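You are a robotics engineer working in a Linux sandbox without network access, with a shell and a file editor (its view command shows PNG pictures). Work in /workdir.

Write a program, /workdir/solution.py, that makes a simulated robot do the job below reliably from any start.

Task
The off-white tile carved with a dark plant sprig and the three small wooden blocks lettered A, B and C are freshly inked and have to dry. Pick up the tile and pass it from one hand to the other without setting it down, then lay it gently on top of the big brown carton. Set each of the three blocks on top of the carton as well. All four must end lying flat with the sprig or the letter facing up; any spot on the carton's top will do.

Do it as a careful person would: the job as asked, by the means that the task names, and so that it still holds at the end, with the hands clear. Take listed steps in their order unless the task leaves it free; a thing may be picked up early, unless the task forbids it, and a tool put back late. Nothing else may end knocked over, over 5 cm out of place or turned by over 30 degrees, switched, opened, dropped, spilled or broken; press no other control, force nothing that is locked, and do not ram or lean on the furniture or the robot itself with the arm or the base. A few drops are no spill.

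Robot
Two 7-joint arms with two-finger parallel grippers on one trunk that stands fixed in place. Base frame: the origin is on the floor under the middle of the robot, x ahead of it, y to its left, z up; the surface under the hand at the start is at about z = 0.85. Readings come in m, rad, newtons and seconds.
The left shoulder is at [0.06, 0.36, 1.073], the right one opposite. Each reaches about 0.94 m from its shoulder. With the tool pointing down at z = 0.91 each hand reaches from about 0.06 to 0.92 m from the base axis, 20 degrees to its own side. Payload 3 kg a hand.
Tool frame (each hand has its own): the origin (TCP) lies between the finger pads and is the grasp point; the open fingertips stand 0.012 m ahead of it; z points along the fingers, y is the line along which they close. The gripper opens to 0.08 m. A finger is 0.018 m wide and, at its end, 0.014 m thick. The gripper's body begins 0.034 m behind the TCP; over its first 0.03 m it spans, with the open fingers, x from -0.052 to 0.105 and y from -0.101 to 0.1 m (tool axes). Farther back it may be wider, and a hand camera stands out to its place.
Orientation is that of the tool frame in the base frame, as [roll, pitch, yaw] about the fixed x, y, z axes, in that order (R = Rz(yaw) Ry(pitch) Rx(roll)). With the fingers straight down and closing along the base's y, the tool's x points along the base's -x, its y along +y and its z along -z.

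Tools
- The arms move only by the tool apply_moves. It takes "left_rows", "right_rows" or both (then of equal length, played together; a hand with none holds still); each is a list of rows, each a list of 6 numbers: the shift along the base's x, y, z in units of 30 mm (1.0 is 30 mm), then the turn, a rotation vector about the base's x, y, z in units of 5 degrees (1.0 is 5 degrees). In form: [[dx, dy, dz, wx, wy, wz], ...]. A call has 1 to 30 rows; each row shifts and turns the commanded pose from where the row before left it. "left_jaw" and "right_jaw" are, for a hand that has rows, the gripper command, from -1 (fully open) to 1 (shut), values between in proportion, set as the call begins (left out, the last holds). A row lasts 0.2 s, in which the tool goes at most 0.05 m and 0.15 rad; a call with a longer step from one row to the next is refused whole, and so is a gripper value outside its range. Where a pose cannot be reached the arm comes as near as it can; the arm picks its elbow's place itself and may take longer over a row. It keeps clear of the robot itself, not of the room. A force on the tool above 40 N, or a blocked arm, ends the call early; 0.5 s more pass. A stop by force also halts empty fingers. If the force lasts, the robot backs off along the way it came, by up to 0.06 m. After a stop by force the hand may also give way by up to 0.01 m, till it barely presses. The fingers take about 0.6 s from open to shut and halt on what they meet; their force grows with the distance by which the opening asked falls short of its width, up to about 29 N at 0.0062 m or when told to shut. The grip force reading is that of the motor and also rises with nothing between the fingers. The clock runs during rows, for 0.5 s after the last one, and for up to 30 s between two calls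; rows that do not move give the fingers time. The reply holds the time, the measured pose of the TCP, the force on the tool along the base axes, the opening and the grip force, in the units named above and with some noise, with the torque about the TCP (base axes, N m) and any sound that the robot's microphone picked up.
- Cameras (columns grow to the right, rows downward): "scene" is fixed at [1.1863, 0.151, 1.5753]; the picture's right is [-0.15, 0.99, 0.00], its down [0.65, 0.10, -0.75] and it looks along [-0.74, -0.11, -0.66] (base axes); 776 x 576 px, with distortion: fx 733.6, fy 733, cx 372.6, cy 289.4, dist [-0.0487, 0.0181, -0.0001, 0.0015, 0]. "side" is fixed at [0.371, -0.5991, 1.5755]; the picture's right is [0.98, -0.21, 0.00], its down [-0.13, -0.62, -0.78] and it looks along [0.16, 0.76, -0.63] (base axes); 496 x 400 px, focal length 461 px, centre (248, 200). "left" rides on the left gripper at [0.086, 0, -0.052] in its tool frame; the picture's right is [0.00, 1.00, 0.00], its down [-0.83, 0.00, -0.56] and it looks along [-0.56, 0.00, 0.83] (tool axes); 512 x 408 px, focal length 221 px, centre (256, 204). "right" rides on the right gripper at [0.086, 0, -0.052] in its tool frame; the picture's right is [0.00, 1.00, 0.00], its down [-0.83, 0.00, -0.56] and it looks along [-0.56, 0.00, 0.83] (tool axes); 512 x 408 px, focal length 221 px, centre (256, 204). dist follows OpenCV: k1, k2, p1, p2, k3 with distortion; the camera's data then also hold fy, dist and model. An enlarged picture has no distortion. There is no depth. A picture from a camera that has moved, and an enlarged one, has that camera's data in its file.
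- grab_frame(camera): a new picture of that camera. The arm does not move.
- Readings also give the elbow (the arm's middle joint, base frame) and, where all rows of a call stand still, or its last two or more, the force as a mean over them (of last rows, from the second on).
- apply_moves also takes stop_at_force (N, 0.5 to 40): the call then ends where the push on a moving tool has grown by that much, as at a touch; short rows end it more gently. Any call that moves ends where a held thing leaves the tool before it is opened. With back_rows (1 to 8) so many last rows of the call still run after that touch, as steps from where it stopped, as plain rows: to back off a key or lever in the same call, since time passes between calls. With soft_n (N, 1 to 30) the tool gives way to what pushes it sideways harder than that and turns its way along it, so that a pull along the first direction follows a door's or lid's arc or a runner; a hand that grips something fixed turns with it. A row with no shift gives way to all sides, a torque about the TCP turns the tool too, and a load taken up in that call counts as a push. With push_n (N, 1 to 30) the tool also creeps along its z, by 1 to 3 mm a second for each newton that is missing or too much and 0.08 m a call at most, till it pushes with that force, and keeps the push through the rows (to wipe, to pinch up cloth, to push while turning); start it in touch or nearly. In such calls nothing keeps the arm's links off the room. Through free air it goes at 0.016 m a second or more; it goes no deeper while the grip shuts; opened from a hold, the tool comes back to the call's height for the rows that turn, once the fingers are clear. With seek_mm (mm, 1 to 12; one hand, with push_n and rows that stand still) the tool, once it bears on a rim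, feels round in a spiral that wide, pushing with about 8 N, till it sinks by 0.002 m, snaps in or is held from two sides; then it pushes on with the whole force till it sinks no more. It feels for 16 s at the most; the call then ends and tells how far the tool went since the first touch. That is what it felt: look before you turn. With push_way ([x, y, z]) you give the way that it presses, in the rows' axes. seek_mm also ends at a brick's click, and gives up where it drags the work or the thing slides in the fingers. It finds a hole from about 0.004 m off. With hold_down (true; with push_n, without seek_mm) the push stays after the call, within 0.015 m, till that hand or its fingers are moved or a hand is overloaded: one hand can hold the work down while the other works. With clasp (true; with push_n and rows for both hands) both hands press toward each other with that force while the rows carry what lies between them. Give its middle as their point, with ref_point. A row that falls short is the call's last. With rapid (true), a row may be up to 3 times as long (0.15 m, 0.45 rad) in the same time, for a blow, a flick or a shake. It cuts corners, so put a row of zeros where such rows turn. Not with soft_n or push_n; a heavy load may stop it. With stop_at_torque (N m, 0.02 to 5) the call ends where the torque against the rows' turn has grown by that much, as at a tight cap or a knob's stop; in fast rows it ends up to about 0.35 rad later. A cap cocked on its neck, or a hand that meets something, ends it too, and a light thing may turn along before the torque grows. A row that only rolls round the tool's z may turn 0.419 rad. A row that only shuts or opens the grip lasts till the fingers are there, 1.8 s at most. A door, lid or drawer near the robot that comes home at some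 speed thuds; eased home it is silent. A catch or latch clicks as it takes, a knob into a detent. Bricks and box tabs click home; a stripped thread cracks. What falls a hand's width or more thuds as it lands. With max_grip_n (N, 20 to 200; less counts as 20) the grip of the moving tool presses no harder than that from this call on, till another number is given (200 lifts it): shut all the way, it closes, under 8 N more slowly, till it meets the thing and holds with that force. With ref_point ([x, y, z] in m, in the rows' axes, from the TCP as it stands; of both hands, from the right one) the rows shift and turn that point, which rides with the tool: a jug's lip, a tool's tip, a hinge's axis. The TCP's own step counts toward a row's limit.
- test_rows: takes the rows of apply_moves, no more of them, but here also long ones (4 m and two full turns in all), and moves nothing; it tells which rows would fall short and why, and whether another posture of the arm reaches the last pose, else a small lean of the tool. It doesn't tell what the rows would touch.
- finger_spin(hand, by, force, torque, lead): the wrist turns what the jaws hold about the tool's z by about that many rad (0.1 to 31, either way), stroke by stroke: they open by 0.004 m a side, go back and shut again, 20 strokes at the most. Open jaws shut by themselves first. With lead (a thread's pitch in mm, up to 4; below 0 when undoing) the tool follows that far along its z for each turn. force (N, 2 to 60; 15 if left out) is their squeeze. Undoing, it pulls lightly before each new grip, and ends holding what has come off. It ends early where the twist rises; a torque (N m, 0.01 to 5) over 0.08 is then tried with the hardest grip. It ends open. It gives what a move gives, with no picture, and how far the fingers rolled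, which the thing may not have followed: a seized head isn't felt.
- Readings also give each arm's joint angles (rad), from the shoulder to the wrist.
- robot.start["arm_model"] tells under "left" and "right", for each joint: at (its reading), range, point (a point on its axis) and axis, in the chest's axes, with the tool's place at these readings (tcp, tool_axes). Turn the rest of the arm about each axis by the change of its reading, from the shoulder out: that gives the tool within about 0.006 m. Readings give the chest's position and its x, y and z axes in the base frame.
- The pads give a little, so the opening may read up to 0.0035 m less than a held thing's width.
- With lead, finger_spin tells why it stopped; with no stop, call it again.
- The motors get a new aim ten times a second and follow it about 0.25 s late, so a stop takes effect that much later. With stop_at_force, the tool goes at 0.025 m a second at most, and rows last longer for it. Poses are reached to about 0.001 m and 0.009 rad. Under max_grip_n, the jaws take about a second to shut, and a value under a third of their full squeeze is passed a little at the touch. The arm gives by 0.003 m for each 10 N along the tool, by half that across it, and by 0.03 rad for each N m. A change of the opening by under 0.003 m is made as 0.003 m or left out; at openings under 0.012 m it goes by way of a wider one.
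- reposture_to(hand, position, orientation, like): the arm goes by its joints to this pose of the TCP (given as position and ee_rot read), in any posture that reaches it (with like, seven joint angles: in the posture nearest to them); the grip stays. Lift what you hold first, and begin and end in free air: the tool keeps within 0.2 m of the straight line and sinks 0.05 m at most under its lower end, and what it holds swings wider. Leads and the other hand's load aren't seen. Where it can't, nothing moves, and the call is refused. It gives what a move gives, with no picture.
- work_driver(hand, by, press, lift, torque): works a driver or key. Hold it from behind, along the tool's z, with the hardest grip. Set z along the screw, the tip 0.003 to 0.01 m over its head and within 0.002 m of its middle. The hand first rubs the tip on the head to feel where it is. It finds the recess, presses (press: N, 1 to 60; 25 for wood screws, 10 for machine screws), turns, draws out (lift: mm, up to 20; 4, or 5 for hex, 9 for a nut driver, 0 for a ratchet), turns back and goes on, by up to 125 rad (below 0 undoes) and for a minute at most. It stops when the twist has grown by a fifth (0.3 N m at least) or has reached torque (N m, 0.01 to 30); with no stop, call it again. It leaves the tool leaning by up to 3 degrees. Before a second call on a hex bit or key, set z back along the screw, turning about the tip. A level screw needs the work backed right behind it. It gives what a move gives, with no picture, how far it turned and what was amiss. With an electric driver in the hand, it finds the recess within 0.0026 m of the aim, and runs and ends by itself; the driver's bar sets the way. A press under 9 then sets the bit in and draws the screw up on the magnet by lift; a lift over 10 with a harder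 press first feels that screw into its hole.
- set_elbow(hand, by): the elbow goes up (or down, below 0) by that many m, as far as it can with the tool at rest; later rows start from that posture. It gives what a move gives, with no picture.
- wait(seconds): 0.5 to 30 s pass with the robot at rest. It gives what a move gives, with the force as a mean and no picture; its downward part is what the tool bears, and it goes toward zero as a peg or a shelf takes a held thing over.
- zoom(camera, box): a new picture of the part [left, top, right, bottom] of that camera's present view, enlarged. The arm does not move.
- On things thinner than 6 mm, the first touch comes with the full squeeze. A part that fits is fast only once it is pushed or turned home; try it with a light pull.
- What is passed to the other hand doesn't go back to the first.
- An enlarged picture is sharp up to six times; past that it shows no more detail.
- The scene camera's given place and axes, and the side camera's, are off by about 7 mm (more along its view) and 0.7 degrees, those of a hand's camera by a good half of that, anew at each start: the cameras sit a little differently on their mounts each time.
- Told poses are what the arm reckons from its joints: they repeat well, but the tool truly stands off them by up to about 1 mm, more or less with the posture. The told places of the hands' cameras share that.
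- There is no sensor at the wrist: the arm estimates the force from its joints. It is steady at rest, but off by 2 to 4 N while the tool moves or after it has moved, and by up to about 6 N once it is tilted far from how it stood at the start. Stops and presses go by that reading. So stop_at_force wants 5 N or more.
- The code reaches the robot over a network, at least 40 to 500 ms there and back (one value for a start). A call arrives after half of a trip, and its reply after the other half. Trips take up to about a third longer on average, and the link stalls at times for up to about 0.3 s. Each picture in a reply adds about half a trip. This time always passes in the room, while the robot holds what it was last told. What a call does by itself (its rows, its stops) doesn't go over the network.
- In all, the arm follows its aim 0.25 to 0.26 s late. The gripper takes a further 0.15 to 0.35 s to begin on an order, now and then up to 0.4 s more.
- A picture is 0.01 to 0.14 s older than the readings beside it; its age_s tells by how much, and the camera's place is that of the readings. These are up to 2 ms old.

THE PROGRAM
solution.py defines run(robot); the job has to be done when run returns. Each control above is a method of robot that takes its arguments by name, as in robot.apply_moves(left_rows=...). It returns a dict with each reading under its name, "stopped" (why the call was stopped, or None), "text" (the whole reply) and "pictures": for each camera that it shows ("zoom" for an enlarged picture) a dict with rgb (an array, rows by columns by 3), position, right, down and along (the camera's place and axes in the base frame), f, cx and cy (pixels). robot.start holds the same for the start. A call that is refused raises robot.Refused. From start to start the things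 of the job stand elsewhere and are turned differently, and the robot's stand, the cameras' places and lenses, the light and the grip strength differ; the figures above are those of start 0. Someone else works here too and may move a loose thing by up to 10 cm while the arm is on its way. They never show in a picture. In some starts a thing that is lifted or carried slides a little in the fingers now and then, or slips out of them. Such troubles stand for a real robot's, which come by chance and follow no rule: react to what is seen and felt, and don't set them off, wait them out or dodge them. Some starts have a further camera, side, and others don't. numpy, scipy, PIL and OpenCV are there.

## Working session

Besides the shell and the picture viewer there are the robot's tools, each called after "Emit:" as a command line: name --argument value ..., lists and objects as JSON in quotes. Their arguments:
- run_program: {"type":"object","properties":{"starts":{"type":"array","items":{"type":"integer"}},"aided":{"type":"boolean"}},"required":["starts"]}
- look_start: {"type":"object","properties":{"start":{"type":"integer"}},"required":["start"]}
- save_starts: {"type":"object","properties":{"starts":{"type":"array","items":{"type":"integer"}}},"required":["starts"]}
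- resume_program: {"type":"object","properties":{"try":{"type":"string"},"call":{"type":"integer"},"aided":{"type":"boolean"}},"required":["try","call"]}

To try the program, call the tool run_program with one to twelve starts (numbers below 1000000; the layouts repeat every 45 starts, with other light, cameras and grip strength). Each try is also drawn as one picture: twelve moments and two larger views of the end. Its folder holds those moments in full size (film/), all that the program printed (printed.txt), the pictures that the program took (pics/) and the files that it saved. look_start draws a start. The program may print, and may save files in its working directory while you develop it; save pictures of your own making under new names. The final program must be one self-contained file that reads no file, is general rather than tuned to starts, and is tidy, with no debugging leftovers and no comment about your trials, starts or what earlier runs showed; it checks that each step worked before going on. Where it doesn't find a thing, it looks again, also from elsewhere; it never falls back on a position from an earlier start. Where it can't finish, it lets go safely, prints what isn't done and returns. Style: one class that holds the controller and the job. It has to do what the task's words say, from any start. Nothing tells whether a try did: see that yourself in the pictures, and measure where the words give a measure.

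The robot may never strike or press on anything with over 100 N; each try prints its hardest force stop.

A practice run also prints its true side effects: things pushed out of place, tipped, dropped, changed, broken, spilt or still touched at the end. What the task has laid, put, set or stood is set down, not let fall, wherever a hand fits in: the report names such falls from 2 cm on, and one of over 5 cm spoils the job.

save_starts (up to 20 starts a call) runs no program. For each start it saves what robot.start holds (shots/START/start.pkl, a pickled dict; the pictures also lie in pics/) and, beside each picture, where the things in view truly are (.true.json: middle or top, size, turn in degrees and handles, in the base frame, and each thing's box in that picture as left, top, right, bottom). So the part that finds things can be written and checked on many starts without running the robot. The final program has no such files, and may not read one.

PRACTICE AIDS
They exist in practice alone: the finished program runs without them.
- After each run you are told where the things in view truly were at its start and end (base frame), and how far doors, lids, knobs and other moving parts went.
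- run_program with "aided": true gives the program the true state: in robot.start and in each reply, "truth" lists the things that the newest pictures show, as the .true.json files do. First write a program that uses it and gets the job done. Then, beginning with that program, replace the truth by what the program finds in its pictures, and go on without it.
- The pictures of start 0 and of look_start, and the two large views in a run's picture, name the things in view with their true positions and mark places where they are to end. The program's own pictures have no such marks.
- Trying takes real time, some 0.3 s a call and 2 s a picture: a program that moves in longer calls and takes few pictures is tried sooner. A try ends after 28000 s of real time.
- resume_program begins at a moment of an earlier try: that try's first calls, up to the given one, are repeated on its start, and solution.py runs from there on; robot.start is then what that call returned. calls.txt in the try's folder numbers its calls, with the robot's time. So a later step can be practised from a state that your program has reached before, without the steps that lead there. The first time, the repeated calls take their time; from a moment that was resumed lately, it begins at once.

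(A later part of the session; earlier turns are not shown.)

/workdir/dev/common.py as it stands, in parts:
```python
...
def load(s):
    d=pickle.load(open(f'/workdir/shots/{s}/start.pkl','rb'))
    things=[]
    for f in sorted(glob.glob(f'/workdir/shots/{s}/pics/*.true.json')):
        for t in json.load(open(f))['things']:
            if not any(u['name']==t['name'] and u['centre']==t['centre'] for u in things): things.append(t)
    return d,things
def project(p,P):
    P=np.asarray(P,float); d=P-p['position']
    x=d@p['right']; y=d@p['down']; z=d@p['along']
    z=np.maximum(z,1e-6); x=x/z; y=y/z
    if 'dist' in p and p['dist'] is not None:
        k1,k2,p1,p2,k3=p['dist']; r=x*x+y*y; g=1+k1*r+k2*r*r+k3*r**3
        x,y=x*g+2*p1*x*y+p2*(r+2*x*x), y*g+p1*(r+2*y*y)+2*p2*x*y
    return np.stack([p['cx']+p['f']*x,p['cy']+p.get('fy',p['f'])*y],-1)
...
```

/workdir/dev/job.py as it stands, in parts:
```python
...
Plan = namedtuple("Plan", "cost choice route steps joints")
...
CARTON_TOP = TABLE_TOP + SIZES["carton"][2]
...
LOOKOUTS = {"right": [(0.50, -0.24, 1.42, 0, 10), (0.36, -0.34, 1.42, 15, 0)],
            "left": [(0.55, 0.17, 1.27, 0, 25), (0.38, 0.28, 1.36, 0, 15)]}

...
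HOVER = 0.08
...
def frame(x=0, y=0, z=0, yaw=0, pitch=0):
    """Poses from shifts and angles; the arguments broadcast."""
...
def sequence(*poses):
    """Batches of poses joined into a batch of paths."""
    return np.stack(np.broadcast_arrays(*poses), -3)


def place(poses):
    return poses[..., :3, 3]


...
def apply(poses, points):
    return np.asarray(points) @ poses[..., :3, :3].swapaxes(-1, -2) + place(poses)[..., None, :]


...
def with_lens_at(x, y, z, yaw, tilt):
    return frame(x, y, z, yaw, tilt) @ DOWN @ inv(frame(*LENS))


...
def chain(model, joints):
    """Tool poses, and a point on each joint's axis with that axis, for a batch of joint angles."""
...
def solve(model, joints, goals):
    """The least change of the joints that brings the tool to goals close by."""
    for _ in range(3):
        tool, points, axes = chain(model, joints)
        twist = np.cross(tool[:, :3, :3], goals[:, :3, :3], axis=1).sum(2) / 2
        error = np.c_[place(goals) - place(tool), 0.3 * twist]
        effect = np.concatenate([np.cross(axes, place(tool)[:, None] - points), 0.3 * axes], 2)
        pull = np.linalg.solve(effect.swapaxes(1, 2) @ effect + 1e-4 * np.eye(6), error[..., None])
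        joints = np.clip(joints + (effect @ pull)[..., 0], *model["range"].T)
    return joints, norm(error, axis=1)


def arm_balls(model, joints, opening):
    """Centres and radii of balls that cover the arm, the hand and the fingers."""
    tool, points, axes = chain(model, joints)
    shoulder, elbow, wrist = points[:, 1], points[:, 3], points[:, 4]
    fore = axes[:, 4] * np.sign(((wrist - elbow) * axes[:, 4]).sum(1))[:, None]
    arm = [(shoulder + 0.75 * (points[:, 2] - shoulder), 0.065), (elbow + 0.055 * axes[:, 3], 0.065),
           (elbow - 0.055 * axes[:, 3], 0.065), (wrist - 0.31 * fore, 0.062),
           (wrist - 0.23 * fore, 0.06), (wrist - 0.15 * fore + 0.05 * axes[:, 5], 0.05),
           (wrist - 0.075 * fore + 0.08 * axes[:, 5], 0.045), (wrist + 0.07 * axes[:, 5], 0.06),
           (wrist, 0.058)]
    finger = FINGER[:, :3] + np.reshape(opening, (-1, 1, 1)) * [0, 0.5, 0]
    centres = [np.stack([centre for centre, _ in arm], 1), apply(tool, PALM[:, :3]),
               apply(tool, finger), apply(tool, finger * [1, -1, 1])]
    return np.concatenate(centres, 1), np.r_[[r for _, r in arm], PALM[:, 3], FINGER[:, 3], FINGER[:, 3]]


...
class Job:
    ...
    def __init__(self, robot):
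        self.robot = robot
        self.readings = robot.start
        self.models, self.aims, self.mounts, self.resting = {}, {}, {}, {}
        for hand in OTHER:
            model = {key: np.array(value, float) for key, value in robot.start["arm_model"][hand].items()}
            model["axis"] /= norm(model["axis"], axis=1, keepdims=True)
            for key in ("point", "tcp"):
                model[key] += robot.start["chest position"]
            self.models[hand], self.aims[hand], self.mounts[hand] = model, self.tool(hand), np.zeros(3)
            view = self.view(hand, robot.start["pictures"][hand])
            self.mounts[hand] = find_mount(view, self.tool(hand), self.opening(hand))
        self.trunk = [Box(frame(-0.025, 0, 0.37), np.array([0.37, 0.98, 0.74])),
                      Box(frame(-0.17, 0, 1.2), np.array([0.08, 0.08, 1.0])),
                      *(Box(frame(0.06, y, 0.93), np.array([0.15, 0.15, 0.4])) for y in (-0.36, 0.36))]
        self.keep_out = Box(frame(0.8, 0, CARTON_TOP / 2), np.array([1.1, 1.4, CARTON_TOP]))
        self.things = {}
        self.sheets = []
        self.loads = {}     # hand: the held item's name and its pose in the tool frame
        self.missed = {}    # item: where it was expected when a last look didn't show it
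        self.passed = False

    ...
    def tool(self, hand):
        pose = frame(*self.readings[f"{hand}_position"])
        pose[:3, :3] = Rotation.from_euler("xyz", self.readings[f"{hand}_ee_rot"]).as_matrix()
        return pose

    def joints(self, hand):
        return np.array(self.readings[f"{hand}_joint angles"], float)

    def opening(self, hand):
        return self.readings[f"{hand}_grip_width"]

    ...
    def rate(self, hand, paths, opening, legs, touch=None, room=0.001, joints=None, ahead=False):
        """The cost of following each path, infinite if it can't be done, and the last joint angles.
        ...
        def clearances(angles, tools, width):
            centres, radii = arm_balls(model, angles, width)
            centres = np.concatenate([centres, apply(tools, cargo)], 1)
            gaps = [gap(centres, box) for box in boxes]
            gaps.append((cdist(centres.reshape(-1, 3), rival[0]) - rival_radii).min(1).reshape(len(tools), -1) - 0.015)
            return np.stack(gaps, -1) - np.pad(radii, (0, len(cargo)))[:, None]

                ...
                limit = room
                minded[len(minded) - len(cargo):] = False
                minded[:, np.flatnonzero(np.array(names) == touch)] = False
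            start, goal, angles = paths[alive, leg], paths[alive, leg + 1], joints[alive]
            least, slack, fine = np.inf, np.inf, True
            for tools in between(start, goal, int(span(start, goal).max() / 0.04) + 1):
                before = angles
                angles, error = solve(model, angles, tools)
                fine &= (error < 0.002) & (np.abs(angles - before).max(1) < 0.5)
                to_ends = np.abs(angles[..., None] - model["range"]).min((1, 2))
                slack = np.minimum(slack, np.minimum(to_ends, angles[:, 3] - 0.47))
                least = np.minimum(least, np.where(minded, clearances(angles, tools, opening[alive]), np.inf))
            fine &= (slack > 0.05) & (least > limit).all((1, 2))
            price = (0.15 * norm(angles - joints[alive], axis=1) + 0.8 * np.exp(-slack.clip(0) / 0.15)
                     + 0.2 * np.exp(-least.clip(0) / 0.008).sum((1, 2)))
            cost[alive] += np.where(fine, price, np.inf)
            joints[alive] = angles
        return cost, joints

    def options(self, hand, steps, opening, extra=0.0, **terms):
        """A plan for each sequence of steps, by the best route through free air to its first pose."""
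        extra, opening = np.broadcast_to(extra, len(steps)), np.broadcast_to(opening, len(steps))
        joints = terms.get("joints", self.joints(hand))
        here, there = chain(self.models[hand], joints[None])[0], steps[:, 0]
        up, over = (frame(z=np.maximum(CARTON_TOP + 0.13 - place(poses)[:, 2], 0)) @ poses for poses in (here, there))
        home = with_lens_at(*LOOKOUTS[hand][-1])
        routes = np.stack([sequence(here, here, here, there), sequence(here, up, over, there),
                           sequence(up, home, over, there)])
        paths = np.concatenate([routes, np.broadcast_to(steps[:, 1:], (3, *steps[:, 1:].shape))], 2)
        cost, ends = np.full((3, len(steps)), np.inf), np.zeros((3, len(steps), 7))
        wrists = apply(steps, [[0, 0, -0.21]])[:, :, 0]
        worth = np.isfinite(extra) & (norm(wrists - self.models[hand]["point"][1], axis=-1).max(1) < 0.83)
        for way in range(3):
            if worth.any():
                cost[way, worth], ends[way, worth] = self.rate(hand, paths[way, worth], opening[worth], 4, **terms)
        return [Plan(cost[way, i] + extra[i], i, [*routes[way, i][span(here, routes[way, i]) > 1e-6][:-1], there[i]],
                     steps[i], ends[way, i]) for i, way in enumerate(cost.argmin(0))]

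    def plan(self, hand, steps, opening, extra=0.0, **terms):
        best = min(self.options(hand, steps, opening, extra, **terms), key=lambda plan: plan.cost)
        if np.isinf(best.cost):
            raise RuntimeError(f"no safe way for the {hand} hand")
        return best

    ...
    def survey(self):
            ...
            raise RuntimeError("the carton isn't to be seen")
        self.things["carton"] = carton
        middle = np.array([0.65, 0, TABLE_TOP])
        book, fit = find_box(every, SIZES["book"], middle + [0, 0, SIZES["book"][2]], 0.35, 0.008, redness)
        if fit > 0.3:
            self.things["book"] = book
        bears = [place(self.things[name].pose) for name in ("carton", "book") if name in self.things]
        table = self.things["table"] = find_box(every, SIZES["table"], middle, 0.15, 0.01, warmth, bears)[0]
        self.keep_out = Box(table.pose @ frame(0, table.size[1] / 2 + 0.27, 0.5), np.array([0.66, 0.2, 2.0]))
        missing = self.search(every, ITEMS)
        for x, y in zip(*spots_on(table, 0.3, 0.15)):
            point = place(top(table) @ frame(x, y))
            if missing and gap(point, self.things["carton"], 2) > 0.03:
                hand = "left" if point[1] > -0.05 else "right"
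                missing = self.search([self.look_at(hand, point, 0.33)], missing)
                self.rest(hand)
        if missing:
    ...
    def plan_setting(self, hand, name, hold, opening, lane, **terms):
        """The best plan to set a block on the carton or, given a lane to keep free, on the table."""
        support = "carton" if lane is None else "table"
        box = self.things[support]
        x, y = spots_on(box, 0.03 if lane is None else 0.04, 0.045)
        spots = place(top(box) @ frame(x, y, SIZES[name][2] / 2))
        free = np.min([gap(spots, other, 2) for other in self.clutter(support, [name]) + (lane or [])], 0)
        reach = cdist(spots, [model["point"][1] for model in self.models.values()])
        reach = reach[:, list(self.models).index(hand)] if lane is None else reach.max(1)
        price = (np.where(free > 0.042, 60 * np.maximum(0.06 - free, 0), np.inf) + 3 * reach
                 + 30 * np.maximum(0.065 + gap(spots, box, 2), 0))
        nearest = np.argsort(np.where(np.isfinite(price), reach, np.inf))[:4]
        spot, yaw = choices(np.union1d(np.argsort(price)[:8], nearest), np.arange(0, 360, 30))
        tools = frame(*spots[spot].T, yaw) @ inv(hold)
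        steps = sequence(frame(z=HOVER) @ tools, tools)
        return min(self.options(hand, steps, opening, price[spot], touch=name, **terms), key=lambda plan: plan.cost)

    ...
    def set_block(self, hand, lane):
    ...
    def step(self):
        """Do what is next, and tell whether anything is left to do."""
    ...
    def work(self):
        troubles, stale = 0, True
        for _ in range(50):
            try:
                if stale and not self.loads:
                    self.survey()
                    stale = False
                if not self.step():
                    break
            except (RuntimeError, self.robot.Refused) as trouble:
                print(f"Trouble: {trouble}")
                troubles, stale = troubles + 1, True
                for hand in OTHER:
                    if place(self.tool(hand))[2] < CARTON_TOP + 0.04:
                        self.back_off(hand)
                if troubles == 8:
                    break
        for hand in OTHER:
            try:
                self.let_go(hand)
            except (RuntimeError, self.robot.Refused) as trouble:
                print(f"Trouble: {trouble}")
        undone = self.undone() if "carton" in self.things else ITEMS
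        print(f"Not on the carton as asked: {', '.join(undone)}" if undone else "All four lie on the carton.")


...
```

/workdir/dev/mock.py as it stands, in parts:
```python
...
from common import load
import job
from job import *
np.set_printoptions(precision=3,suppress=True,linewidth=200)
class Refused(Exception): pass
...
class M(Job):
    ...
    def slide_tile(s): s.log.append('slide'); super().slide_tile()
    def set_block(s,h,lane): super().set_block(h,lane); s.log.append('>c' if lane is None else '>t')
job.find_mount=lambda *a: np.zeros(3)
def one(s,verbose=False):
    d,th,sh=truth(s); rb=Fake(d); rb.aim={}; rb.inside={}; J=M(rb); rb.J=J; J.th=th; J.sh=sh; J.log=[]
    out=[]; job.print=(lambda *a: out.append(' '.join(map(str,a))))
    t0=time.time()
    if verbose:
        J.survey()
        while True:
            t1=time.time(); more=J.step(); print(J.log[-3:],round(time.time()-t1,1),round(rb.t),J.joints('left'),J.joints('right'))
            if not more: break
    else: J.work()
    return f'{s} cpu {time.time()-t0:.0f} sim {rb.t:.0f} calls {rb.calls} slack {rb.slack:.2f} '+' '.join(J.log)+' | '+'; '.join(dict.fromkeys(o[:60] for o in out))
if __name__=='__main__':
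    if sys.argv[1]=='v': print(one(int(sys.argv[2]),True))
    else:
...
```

```bash
cd /workdir/dev; python - <<'E'
s=open('job.py').read()
a=s.index('        joints = terms.get("joints", self.joints(hand))'); b=s.index('    def plan(self, hand, steps')
s=s[:a]+'''        model, joints = self.models[hand], terms.get("joints", self.joints(hand))
        here, halfway = chain(model, np.stack([joints, (joints + self.resting[hand]) / 2]))[0][:, None]
        there, home = steps[:, 0], with_lens_at(*LOOKOUTS[hand][-1])
        up, over = aloft(model, here), aloft(model, there)
        routes = [sequence(there), sequence(up, there), sequence(up, over, there), sequence(up, halfway, home, over, there)]
        plans = [Plan(np.inf, i, None, steps[i], None) for i in range(len(steps))]
        in_reach = norm(outstretch(model, steps), axis=-1).max(1) < 0.82
        for route in routes:
            best = np.array([plan.cost for plan in plans])
            worth = np.flatnonzero(in_reach & np.isfinite(extra) & (best > extra + 1.5))
            if len(worth):
                paths = np.concatenate([route, steps[:, 1:]], 1)[worth]
                costs, ends = self.rate(hand, paths, opening[worth], route.shape[1], **terms)
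                for i, cost, end in zip(worth, costs + extra[worth], ends):
                    if cost < best[i]:
                        plans[i] = Plan(cost, i, route[i], steps[i], end)
        return plans

'''+s[b:]
s=s.replace('''def arm_balls(''','''def outstretch(model, tools):
    """The way from the shoulder to the wrist."""
    return apply(tools, [[0, 0, -0.21]])[..., 0, :] - model["point"][1]


def aloft(model, tools):
    """The tool poses raised above the carton's top, and drawn in as far as that height demands."""
    height = CARTON_TOP + 0.08 + 0.05 * np.abs(tools[:, 2, 1])
    tools = frame(z=np.maximum(height - place(tools)[:, 2], 0)) @ tools
    arm = outstretch(model, tools)
    allowed = np.sqrt(np.maximum(0.74 ** 2 - arm[:, 2] ** 2, 0.1))
    return frame(*arm[:, :2].T * np.minimum(allowed / norm(arm[:, :2], axis=1) - 1, 0)) @ tools


def arm_balls(''')
s=s.replace("            self.models[hand], self.aims[hand], self.mounts[hand] = model, self.tool(hand), np.zeros(3)\n",
"            self.models[hand], self.aims[hand], self.resting[hand] = model, self.tool(hand), self.joints(hand)\n            self.mounts[hand] = np.zeros(3)\n")
s=s.replace("        steps = sequence(frame(z=HOVER) @ tools, tools)\n","        steps = sequence(frame(z=0.045) @ tools, tools)\n")
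open('job.py','w').write(s)
s=open('mock.py').read()
s=s.replace("import job\nfrom job import *\n",'''import types,collections
src=open('/workdir/dev/job.py').read()
src=src.replace("            fine &= (slack > 0.05)","            WHY(hand,legs,leg,fine,slack,least<=limit,names,angles,model)\\n            fine &= (slack > 0.05)")
job=types.ModuleType('job'); sys.modules['job']=job; exec(compile(src,'job.py','exec'),job.__dict__)
from job import *
why=collections.deque(maxlen=14)
def WHY(hand,legs,leg,fine,slack,hit,names,q,model):
    names=list(names)+['arm']; c=collections.Counter()
    for i in range(len(slack)):
        if slack[i]<=0.05 or not fine[i]: c['q%d'%(1+np.argmin(np.abs(q[i][:,None]-model['range']).min(1)-0.365*(np.arange(7)==3)))]+=1
        elif hit[i].any(): b,k=np.argwhere(hit[i])[0]; c[f'{names[k]}{k if names[k]=="fixed" else ""}:{b}']+=1
        else: c['ok']+=1
    why.append(f'{hand} {leg}/{legs} {dict(c)}')
job.WHY=WHY
''')
s=s.replace("t1=time.time(); more=J.step(); print","t1=time.time()\n            try: more=J.step()\n            except RuntimeError as e: print(e,J.log,J.joints('left'),J.joints('right')); print('\\n'.join(why)); break\n            if verbose>1: print")
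s=s.replace("print(one(int(sys.argv[2]),True))","[print(one(int(a),1)) for a in sys.argv[2:]]")
s=s.replace("def set_block(s,h,lane): super","def set_block(s,h,lane):\n        if len(s.log)>30: raise RuntimeError('loop')\n        super")
open('mock.py','w').write(s)
E
timeout 570 python mock.py v 2 4 8 12 2>&1 | cut -c1-260
```

```text
no safe way for the left hand ['slide', 'r:tile(-0)', 'l:tile(-180)', 'lay(-82,30)', 'push15', 'r:B', '>c', 'l:A', '>c'] [ 0.627  0.846 -0.013  0.685  0.01   1.611  0.618] [-0.009 -0.417  0.081  1.723  0.034  1.835 -0.188]
right 0/1 {'A:15': 9, 'A:13': 3, 'q7': 13, 'q4': 6, 'A:19': 4, 'carton:26': 2, 'A:17': 5, 'arm:25': 1, 'A:30': 3, 'A:27': 1}
right 0/2 {'ok': 47}
right 1/2 {'arm:24': 10, 'arm:25': 7, 'q7': 14, 'q4': 5, 'ok': 6, 'arm:22': 5}
right 2/2 {'ok': 3, 'A:32': 2, 'A:30': 1}
right 0/3 {'ok': 45}
right 1/3 {'arm:20': 20, 'q7': 15, 'arm:25': 3, 'arm:22': 1, 'arm:24': 5, 'ok': 1}
right 2/3 {'ok': 1}
right 3/3 {'A:30': 1}
right 0/5 {'ok': 45}
right 1/5 {'arm:10': 45}
left 0/1 {'q4': 1}
left 0/2 {'q4': 1}
left 0/3 {'q4': 1}
left 0/5 {'q4': 1}
2 cpu 18 sim 134 calls 52 slack 0.17 slide r:tile(-0) l:tile(-180) lay(-82,30) push15 r:B >c l:A >c | 
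4 cpu 17 sim 191 calls 67 slack 0.17 slide r:tile(0) l:tile(-180) lay(-87,30) push15 r:A >c r:C >c r:B >c | 
no place to lay the tile on the carton ['slide', 'r:tile(0)', 'l:tile(-180)'] [-0.118  0.757  0.782  1.471  0.602  2.292 -0.581] [ 0.048  0.292  0.334  1.23  -0.095  1.634  0.363]
right 1/3 {'q4': 1, 'arm:15': 1, 'tile:17': 2, 'tile:26': 1, 'ok': 1}
right 2/3 {'q4': 1}
right 0/5 {'ok': 6}
right 1/5 {'ok': 6}
right 2/5 {'ok': 6}
right 3/5 {'q7': 1, 'ok': 5}
right 4/5 {'ok': 4, 'q4': 1}
left 0/1 {'fixed10:1': 8, 'q4': 6, 'q5': 13, 'q1': 2}
left 0/2 {'ok': 29}
left 1/2 {'fixed10:1': 8, 'q4': 8, 'q5': 12, 'q2': 1}
left 0/3 {'ok': 29}
left 1/3 {'fixed10:1': 9, 'q5': 14, 'q2': 2, 'q4': 4}
left 0/5 {'ok': 29}
left 1/5 {'fixed10:1': 29}
8 cpu 6 sim 64 calls 24 slack 0.17 slide r:tile(0) l:tile(-180) | 
no safe way for the right hand ['slide', 'r:tile(5)', 'l:tile(-155)', 'lay(-76,32)', 'push13'] [ 0.143 -0.291  0.026  1.788  0.054  1.902  0.178] [ 0.088  0.226  0.279  1.316 -0.062  1.608  0.358]
right 1/1 {'ok': 6}
right 0/2 {'arm:8': 66}
right 0/3 {'arm:8': 66}
right 0/5 {'arm:8': 66}
left 0/1 {'ok': 1}
right 0/1 {'arm:25': 1}
right 0/2 {'ok': 1}
right 1/2 {'arm:25': 1}
right 0/3 {'ok': 1}
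right 1/3 {'arm:8': 1}
right 0/5 {'ok': 1}
right 1/5 {'ok': 1}
right 2/5 {'ok': 1}
right 3/5 {'arm:8': 1}
12 cpu 11 sim 89 calls 33 slack 0.13 slide r:tile(5) l:tile(-155) lay(-76,32) push13 | 
```

```bash
cd /workdir/dev; cat > v2.py <<'E'
from common import *
import pickle
d,T=load(0); P=pickle.load(open('/workdir/runs/006_start0/views.pkl','rb'))
ims=[]
for p in (d['pictures']['side'],d['pictures']['scene'],P[0],P[2]):
    k=760/p['rgb'].shape[1]; im=cv2.resize(p['rgb'],None,fx=k,fy=k,interpolation=cv2.INTER_CUBIC)
    for y,col in ((0.52,(0,255,0)),):
        for z in (0.85,1.05,1.25):
            X=np.arange(0.2,1.01,0.02); uv=project(p,np.c_[X,0*X+y,0*X+z])*k
            for x,u in zip(X,uv):
                if np.abs(u).max()<3000:
                    cv2.circle(im,tuple(u.astype(int)),2,col,-1)
                    if abs(x*5-round(x*5))<1e-6: cv2.putText(im,f'{x:.1f},{z}',tuple(u.astype(int)),0,0.4,(0,255,255),1)
    ims.append(np.pad(im,((0,620-len(im)),(0,0),(0,0))))
cv2.imwrite('o.png',np.vstack([np.hstack(ims[:2]),np.hstack(ims[2:])])[...,::-1])
E
python v2.py
```

```text
(no output)
```

View /workdir/dev/o.png

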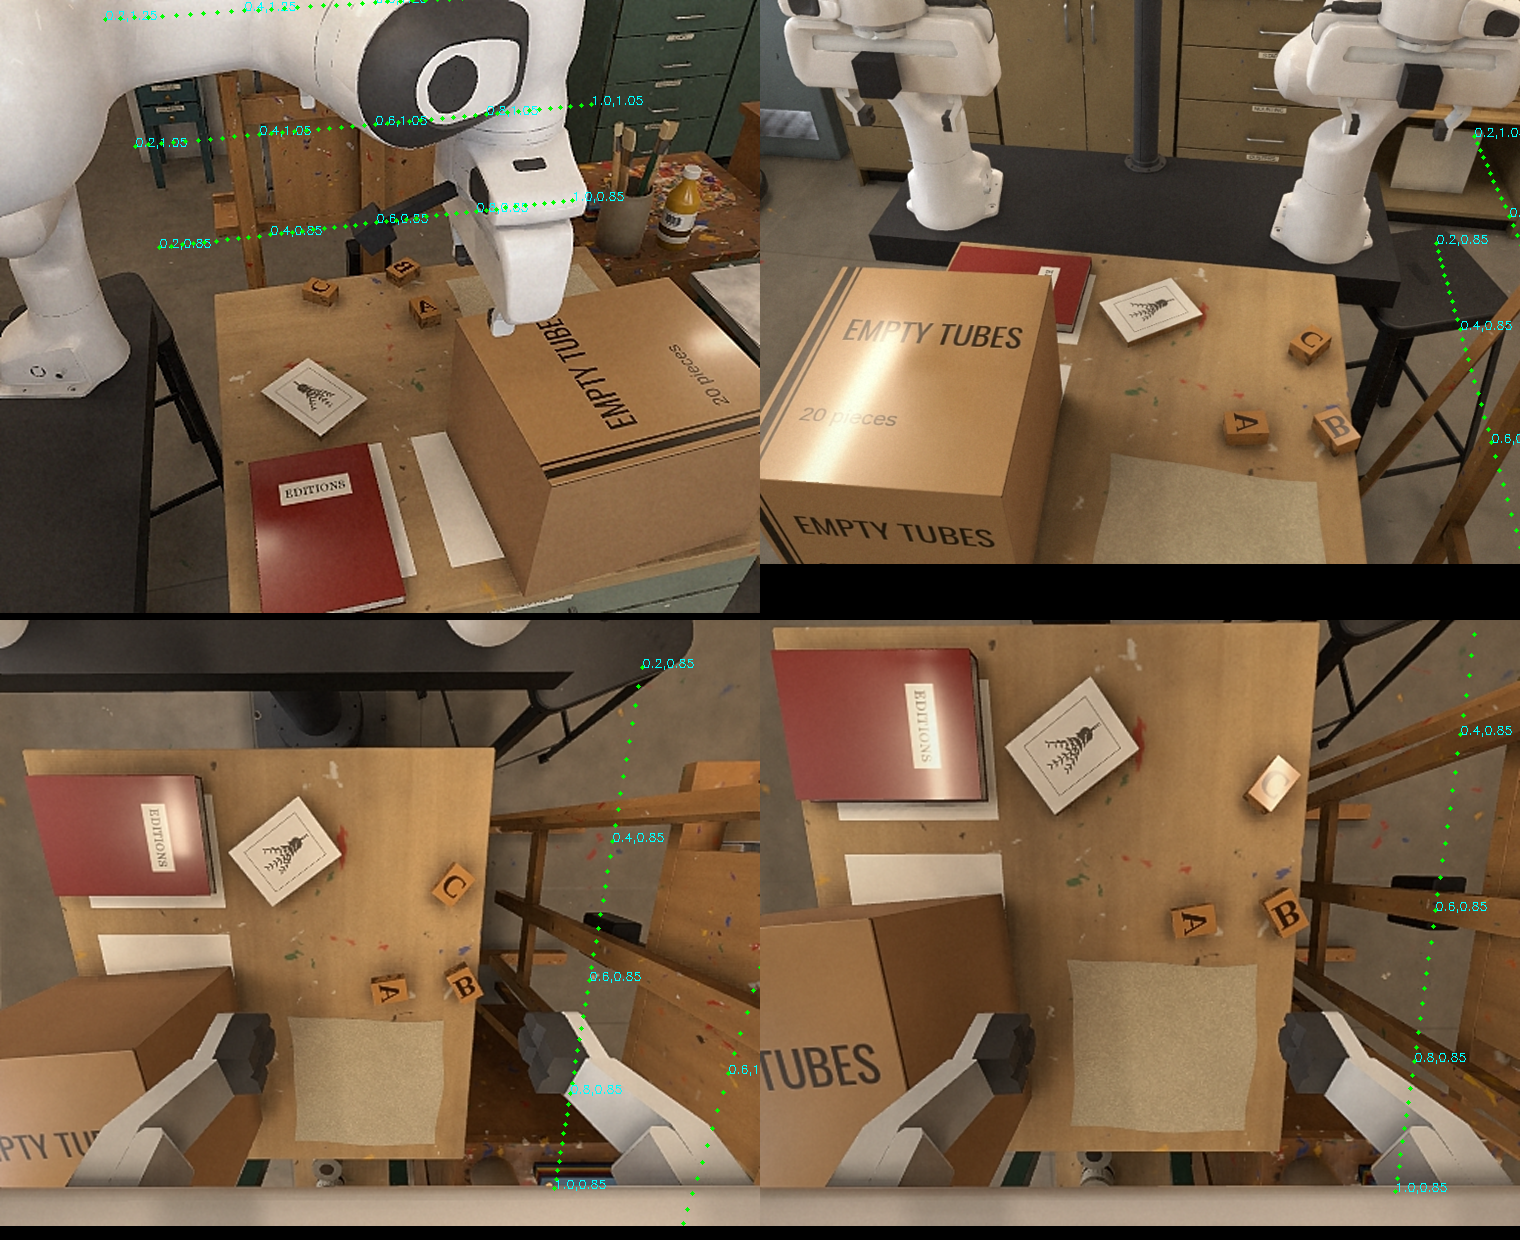

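```bash
cd /workdir/dev; cat > v3.py <<'E'
from common import *
import pickle
np.set_printoptions(precision=3,suppress=True)
d,T=load(0); P=pickle.load(open('/workdir/runs/006_start0/views.pkl','rb'))
def plane(p,a,b):
    k=760/p['rgb'].shape[1]
    r=[np.array(p['along'])+(u/k-p['cx'])/p['f']*np.array(p['right'])+(v/k-p['cy'])/p['f']*np.array(p['down']) for u,v in (a,b)]
    n=np.cross(*r); n/=np.linalg.norm(n); return n,n@p['position']
def line(*pl):
    A=np.array([n for n,_ in pl]); b=np.array([c for _,c in pl])
    return np.array([np.r_[np.linalg.lstsq(A[:,:2],b-A[:,2]*z,rcond=None)[0],z] for z in (0.5,0.85,1.1,1.3,1.5)])
print('strut',line(plane(P[0],(497,277),(757,390)),plane(P[2],(543,267),(758,292))))
print('post',line(plane(P[0],(493,205),(757,178)),plane(P[2],(552,185),(758,100))))
print('post side',line(plane(P[0],(493,205),(757,178)),plane(P[2],(552,185),(758,100)),plane(d['pictures']['side'],(257,285),(225,85))))
print('post scene',line(plane(P[0],(493,205),(757,178)),plane(d['pictures']['scene'],(603,490),(758,295))))
print('strut scene',line(plane(P[2],(543,267),(758,292)),plane(d['pictures']['scene'],(672,560),(758,395))))
E
python v3.py
```

```text
strut [[0.605 0.663 0.5  ]
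 [0.61  0.689 0.85 ]
 [0.613 0.707 1.1  ]
 [0.616 0.722 1.3  ]
 [0.619 0.737 1.5  ]]
post [[0.341 0.702 0.5  ]
 [0.348 0.673 0.85 ]
 [0.353 0.651 1.1  ]
 [0.357 0.634 1.3  ]
 [0.361 0.618 1.5  ]]
post side [[0.356 0.662 0.5  ]
 [0.354 0.655 0.85 ]
 [0.354 0.65  1.1  ]
 [0.353 0.646 1.3  ]
 [0.352 0.643 1.5  ]]
post scene [[0.36  0.513 0.5  ]
 [0.357 0.585 0.85 ]
 [0.355 0.637 1.1  ]
 [0.353 0.678 1.3  ]
 [0.351 0.719 1.5  ]]
strut scene [[0.589 0.53  0.5  ]
 [0.59  0.521 0.85 ]
 [0.591 0.515 1.1  ]
 [0.592 0.511 1.3  ]
 [0.592 0.506 1.5  ]]
```

```bash
cd /workdir/dev; python - <<'E'
s=open('job.py').read()
s=s.replace("table.size[1] / 2 + 0.27, 0.5)","table.size[1] / 2 + 0.35, 0.5)")
s=s.replace('''"left": [(0.55, 0.17, 1.27, 0, 25), (0.38, 0.28, 1.36, 0, 15)]}''','''"left": [(0.55, 0.17, 1.27, 0, 25), (0.40, 0.21, 1.30, 0, 20), (0.28, 0.38, 1.40, 0, 10)]}''')
s=s.replace("    for _ in range(3):\n        tool, points, axes = chain(model, joints)","    for _ in range(4):\n        tool, points, axes = chain(model, joints)")
s=s.replace("np.abs(angles - before).max(1) < 0.5","np.abs(angles - before).max(1) < 0.8")
s=s.replace(".reshape(len(tools), -1) - 0.015)",".reshape(len(tools), -1) - (0.03 if ahead else 0.015))")
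s=s.replace("fine &= (slack > 0.05) &","fine &= (slack > (0.08 if ahead else 0.04)) &")
s=s.replace("np.where(free > 0.042,","np.where(free > 0.037,")
open('job.py','w').write(s)
s=open('mock.py').read()
s=s.replace("table.size[1] / 2 + 0.27, 0.5)","table.size[1] / 2 + 0.35, 0.5)").replace('fine &= (slack > 0.05)','fine &= (slack > ')
s=s.replace("if len(s.log)>30: raise RuntimeError('loop')","if len(s.log)>22: raise RuntimeError('loop')")
open('mock.py','w').write(s)
E
timeout 575 python mock.py all 2>&1 | sed 's/All four lie on the carton./OK/; s/Trouble: //g; s/slide r:tile/sr/' | cut -c1-230
```

```text
0 cpu 11 sim 186 calls 71 slack 0.27 sr(5) l:tile(-170) lay(-86,30) push15 r:C >c l:B >c r:A >c | no place to set C down; OK
1 cpu 13 sim 173 calls 65 slack 0.08 sr(-0) l:tile(-180) lay(-94,30) push15 r:C >c r:B >c r:A >c | OK
2 cpu 11 sim 182 calls 70 slack 0.17 sr(-0) l:tile(-180) lay(-82,30) push15 r:C >c l:B >c r:A >c | no place to set C down; OK
3 cpu 11 sim 199 calls 76 slack 0.07 sr(0) l:tile(180) lay(-98,30) push15 r:B >c r:C >c l:A >t r:A >c | OK
4 cpu 10 sim 178 calls 66 slack 0.17 sr(0) l:tile(-180) lay(-87,30) push15 r:A >c r:C >c r:B >c | OK
5 cpu 12 sim 171 calls 65 slack 0.28 sr(5) l:tile(-170) lay(-90,30) push15 l:A >c r:C >c r:B >c | OK
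6 cpu 11 sim 171 calls 65 slack 0.16 sr(0) l:tile(-165) lay(-89,30) push15 r:C >c r:B >c l:A >c | OK
7 cpu 11 sim 196 calls 76 slack 0.17 sr(-0) l:tile(-180) lay(-85,30) push15 r:A >c r:C >c l:B >t r:B >c | OK
8 cpu 11 sim 171 calls 65 slack 0.17 sr(0) l:tile(-180) lay(-101,30) push15 r:C >c r:A >c r:B >c | OK
9 cpu 11 sim 168 calls 65 slack 0.17 sr(0) l:tile(180) lay(-85,30) push15 l:C >c r:A >c r:B >c | OK
10 cpu 10 sim 162 calls 64 slack 0.28 sr(0) l:tile(180) lay(-71,30) push15 r:A >c r:B >c r:C >c | OK
11 cpu 11 sim 162 calls 63 slack 0.17 sr(-0) l:tile(180) lay(-72,30) push15 r:C >c r:B >c r:A >c | OK
12 cpu 11 sim 177 calls 66 slack 0.13 sr(5) l:tile(-155) lay(-76,32) push13 r:C >c r:A >c r:B >c | OK
13 cpu 13 sim 168 calls 63 slack 0.18 sr(-0) l:tile(180) lay(-111,30) push15 r:C >c r:B >c r:A >c | OK
14 cpu 10 sim 163 calls 64 slack 0.17 sr(0) l:tile(-180) lay(-75,30) push15 r:B >c r:C >c r:A >c | OK
15 cpu 12 sim 184 calls 67 slack 0.17 sr(-0) l:tile(180) lay(-90,30) push15 r:B >c r:A >c r:C >c | OK
16 cpu 10 sim 175 calls 65 slack 0.17 sr(-0) l:tile(-180) lay(-84,43) push14 r:B >c r:C >c r:A >c | OK
17 cpu 7 sim 96 calls 36 slack 0.10 sr(-30) l:tile(-165) lay(-64,51) push15 | no safe way for the left hand; Not on the carton as asked: A, B, C
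18 cpu 10 sim 178 calls 69 slack 0.17 sr(0) l:tile(180) lay(-83,30) push15 r:C >c r:B >c r:A >c | no place to set C down; OK
19 cpu 9 sim 173 calls 66 slack 0.12 sr(-0) l:tile(180) lay(-82,51) push15 r:B >c r:A >c r:C >c | OK
20 cpu 12 sim 194 calls 76 slack 0.12 sr(5) l:tile(-170) lay(-80,30) push15 r:A >c r:B >c l:C >t r:C >c | OK
21 cpu 7 sim 98 calls 37 slack 0.14 sr(-30) l:tile(-165) lay(-68,43) push14 | no safe way for the left hand; Not on the carton as asked: A, B, C
22 cpu 12 sim 202 calls 77 slack 0.08 sr(10) l:tile(-175) lay(-100,30) push15 r:A >c r:C >c l:B >t r:B >c | OK
23 cpu 13 sim 163 calls 63 slack 0.17 sr(-0) l:tile(180) lay(-108,30) push15 r:A >c r:C >c r:B >c | OK
24 cpu 11 sim 177 calls 67 slack 0.17 sr(10) l:tile(-175) lay(-95,30) push15 r:B >c r:A >c r:C >c | OK
25 cpu 10 sim 180 calls 66 slack 0.12 sr(0) l:tile(180) lay(-89,30) push15 r:A >c r:B >c r:C >c | OK
26 cpu 14 sim 200 calls 76 slack 0.12 sr(15) l:tile(180) lay(-86,30) push15 r:B >c r:C >c l:A >t r:A >c | OK
27 cpu 15 sim 201 calls 75 slack 0.14 sr(-30) l:tile(-165) lay(-61,51) push15 r:B >c r:A >c l:C >t r:C >c | OK
28 cpu 12 sim 175 calls 66 slack 0.13 sr(-0) l:tile(-180) lay(-90,30) push15 r:A >c r:C >c r:B >c | OK
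29 cpu 11 sim 185 calls 68 slack 0.32 sr(-20) l:tile(-175) lay(-60,43) push14 r:B >c l:A >c r:C >c | OK
30 cpu 14 sim 182 calls 67 slack 0.15 sr(5) l:tile(-170) lay(-100,30) push15 r:A >c r:C >c r:B >c | OK
31 cpu 12 sim 182 calls 66 slack 0.17 sr(-0) l:tile(180) lay(-102,30) push15 r:B >c r:A >c r:C >c | OK
32 cpu 10 sim 183 calls 71 slack 0.27 sr(-0) l:tile(-180) lay(-87,30) push15 r:A >c r:C >c r:B >c | no place to set A down; OK
33 cpu 16 sim 160 calls 63 slack 0.12 sr(-0) l:tile(-180) lay(-87,51) push15 r:A >c r:B >c r:C >c | OK
34 cpu 12 sim 166 calls 64 slack 0.22 sr(0) l:tile(-180) lay(-93,30) push15 r:A >c r:C >c r:B >c | OK
35 cpu 12 sim 164 calls 63 slack 0.28 sr(-0) l:tile(-180) lay(-108,30) push15 r:B >c r:C >c r:A >c | OK
36 cpu 18 sim 180 calls 67 slack 0.17 sr(0) l:tile(180) lay(-85,30) push15 r:A >c l:C >c r:B >c | OK
37 cpu 15 sim 163 calls 65 slack 0.16 sr(5) l:tile(-170) lay(-86,30) push15 l:A >c l:B >c l:C >c | OK
38 cpu 14 sim 197 calls 76 slack 0.08 sr(10) l:tile(-175) lay(-89,30) push15 r:C >c r:B >c r:A >t r:A >c | OK
39 cpu 11 sim 168 calls 64 slack 0.17 sr(-0) l:tile(180) lay(-95,30) push15 r:A >c r:C >c r:B >c | OK
40 cpu 20 sim 213 calls 79 slack 0.12 sr(0) l:tile(-180) lay(-90,30) push15 r:C >c r:A >c l:B >t r:B >c | OK
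41 cpu 13 sim 165 calls 63 slack 0.21 sr(-0) l:tile(-180) lay(-103,30) push15 r:A >c r:C >c r:B >c | OK
42 cpu 16 sim 190 calls 69 slack 0.25 sr(5) l:tile(-170) lay(-89,30) push15 r:A >c r:B >c l:C >c | OK
43 cpu 14 sim 197 calls 75 slack 0.17 sr(-0) l:tile(180) lay(-88,30) push15 r:B >c r:A >c r:C >t r:C >c | OK
44 cpu 13 sim 168 calls 64 slack 0.17 sr(-0) l:tile(180) lay(-84,30) push15 r:A >c r:B >c r:C >c | OK
```

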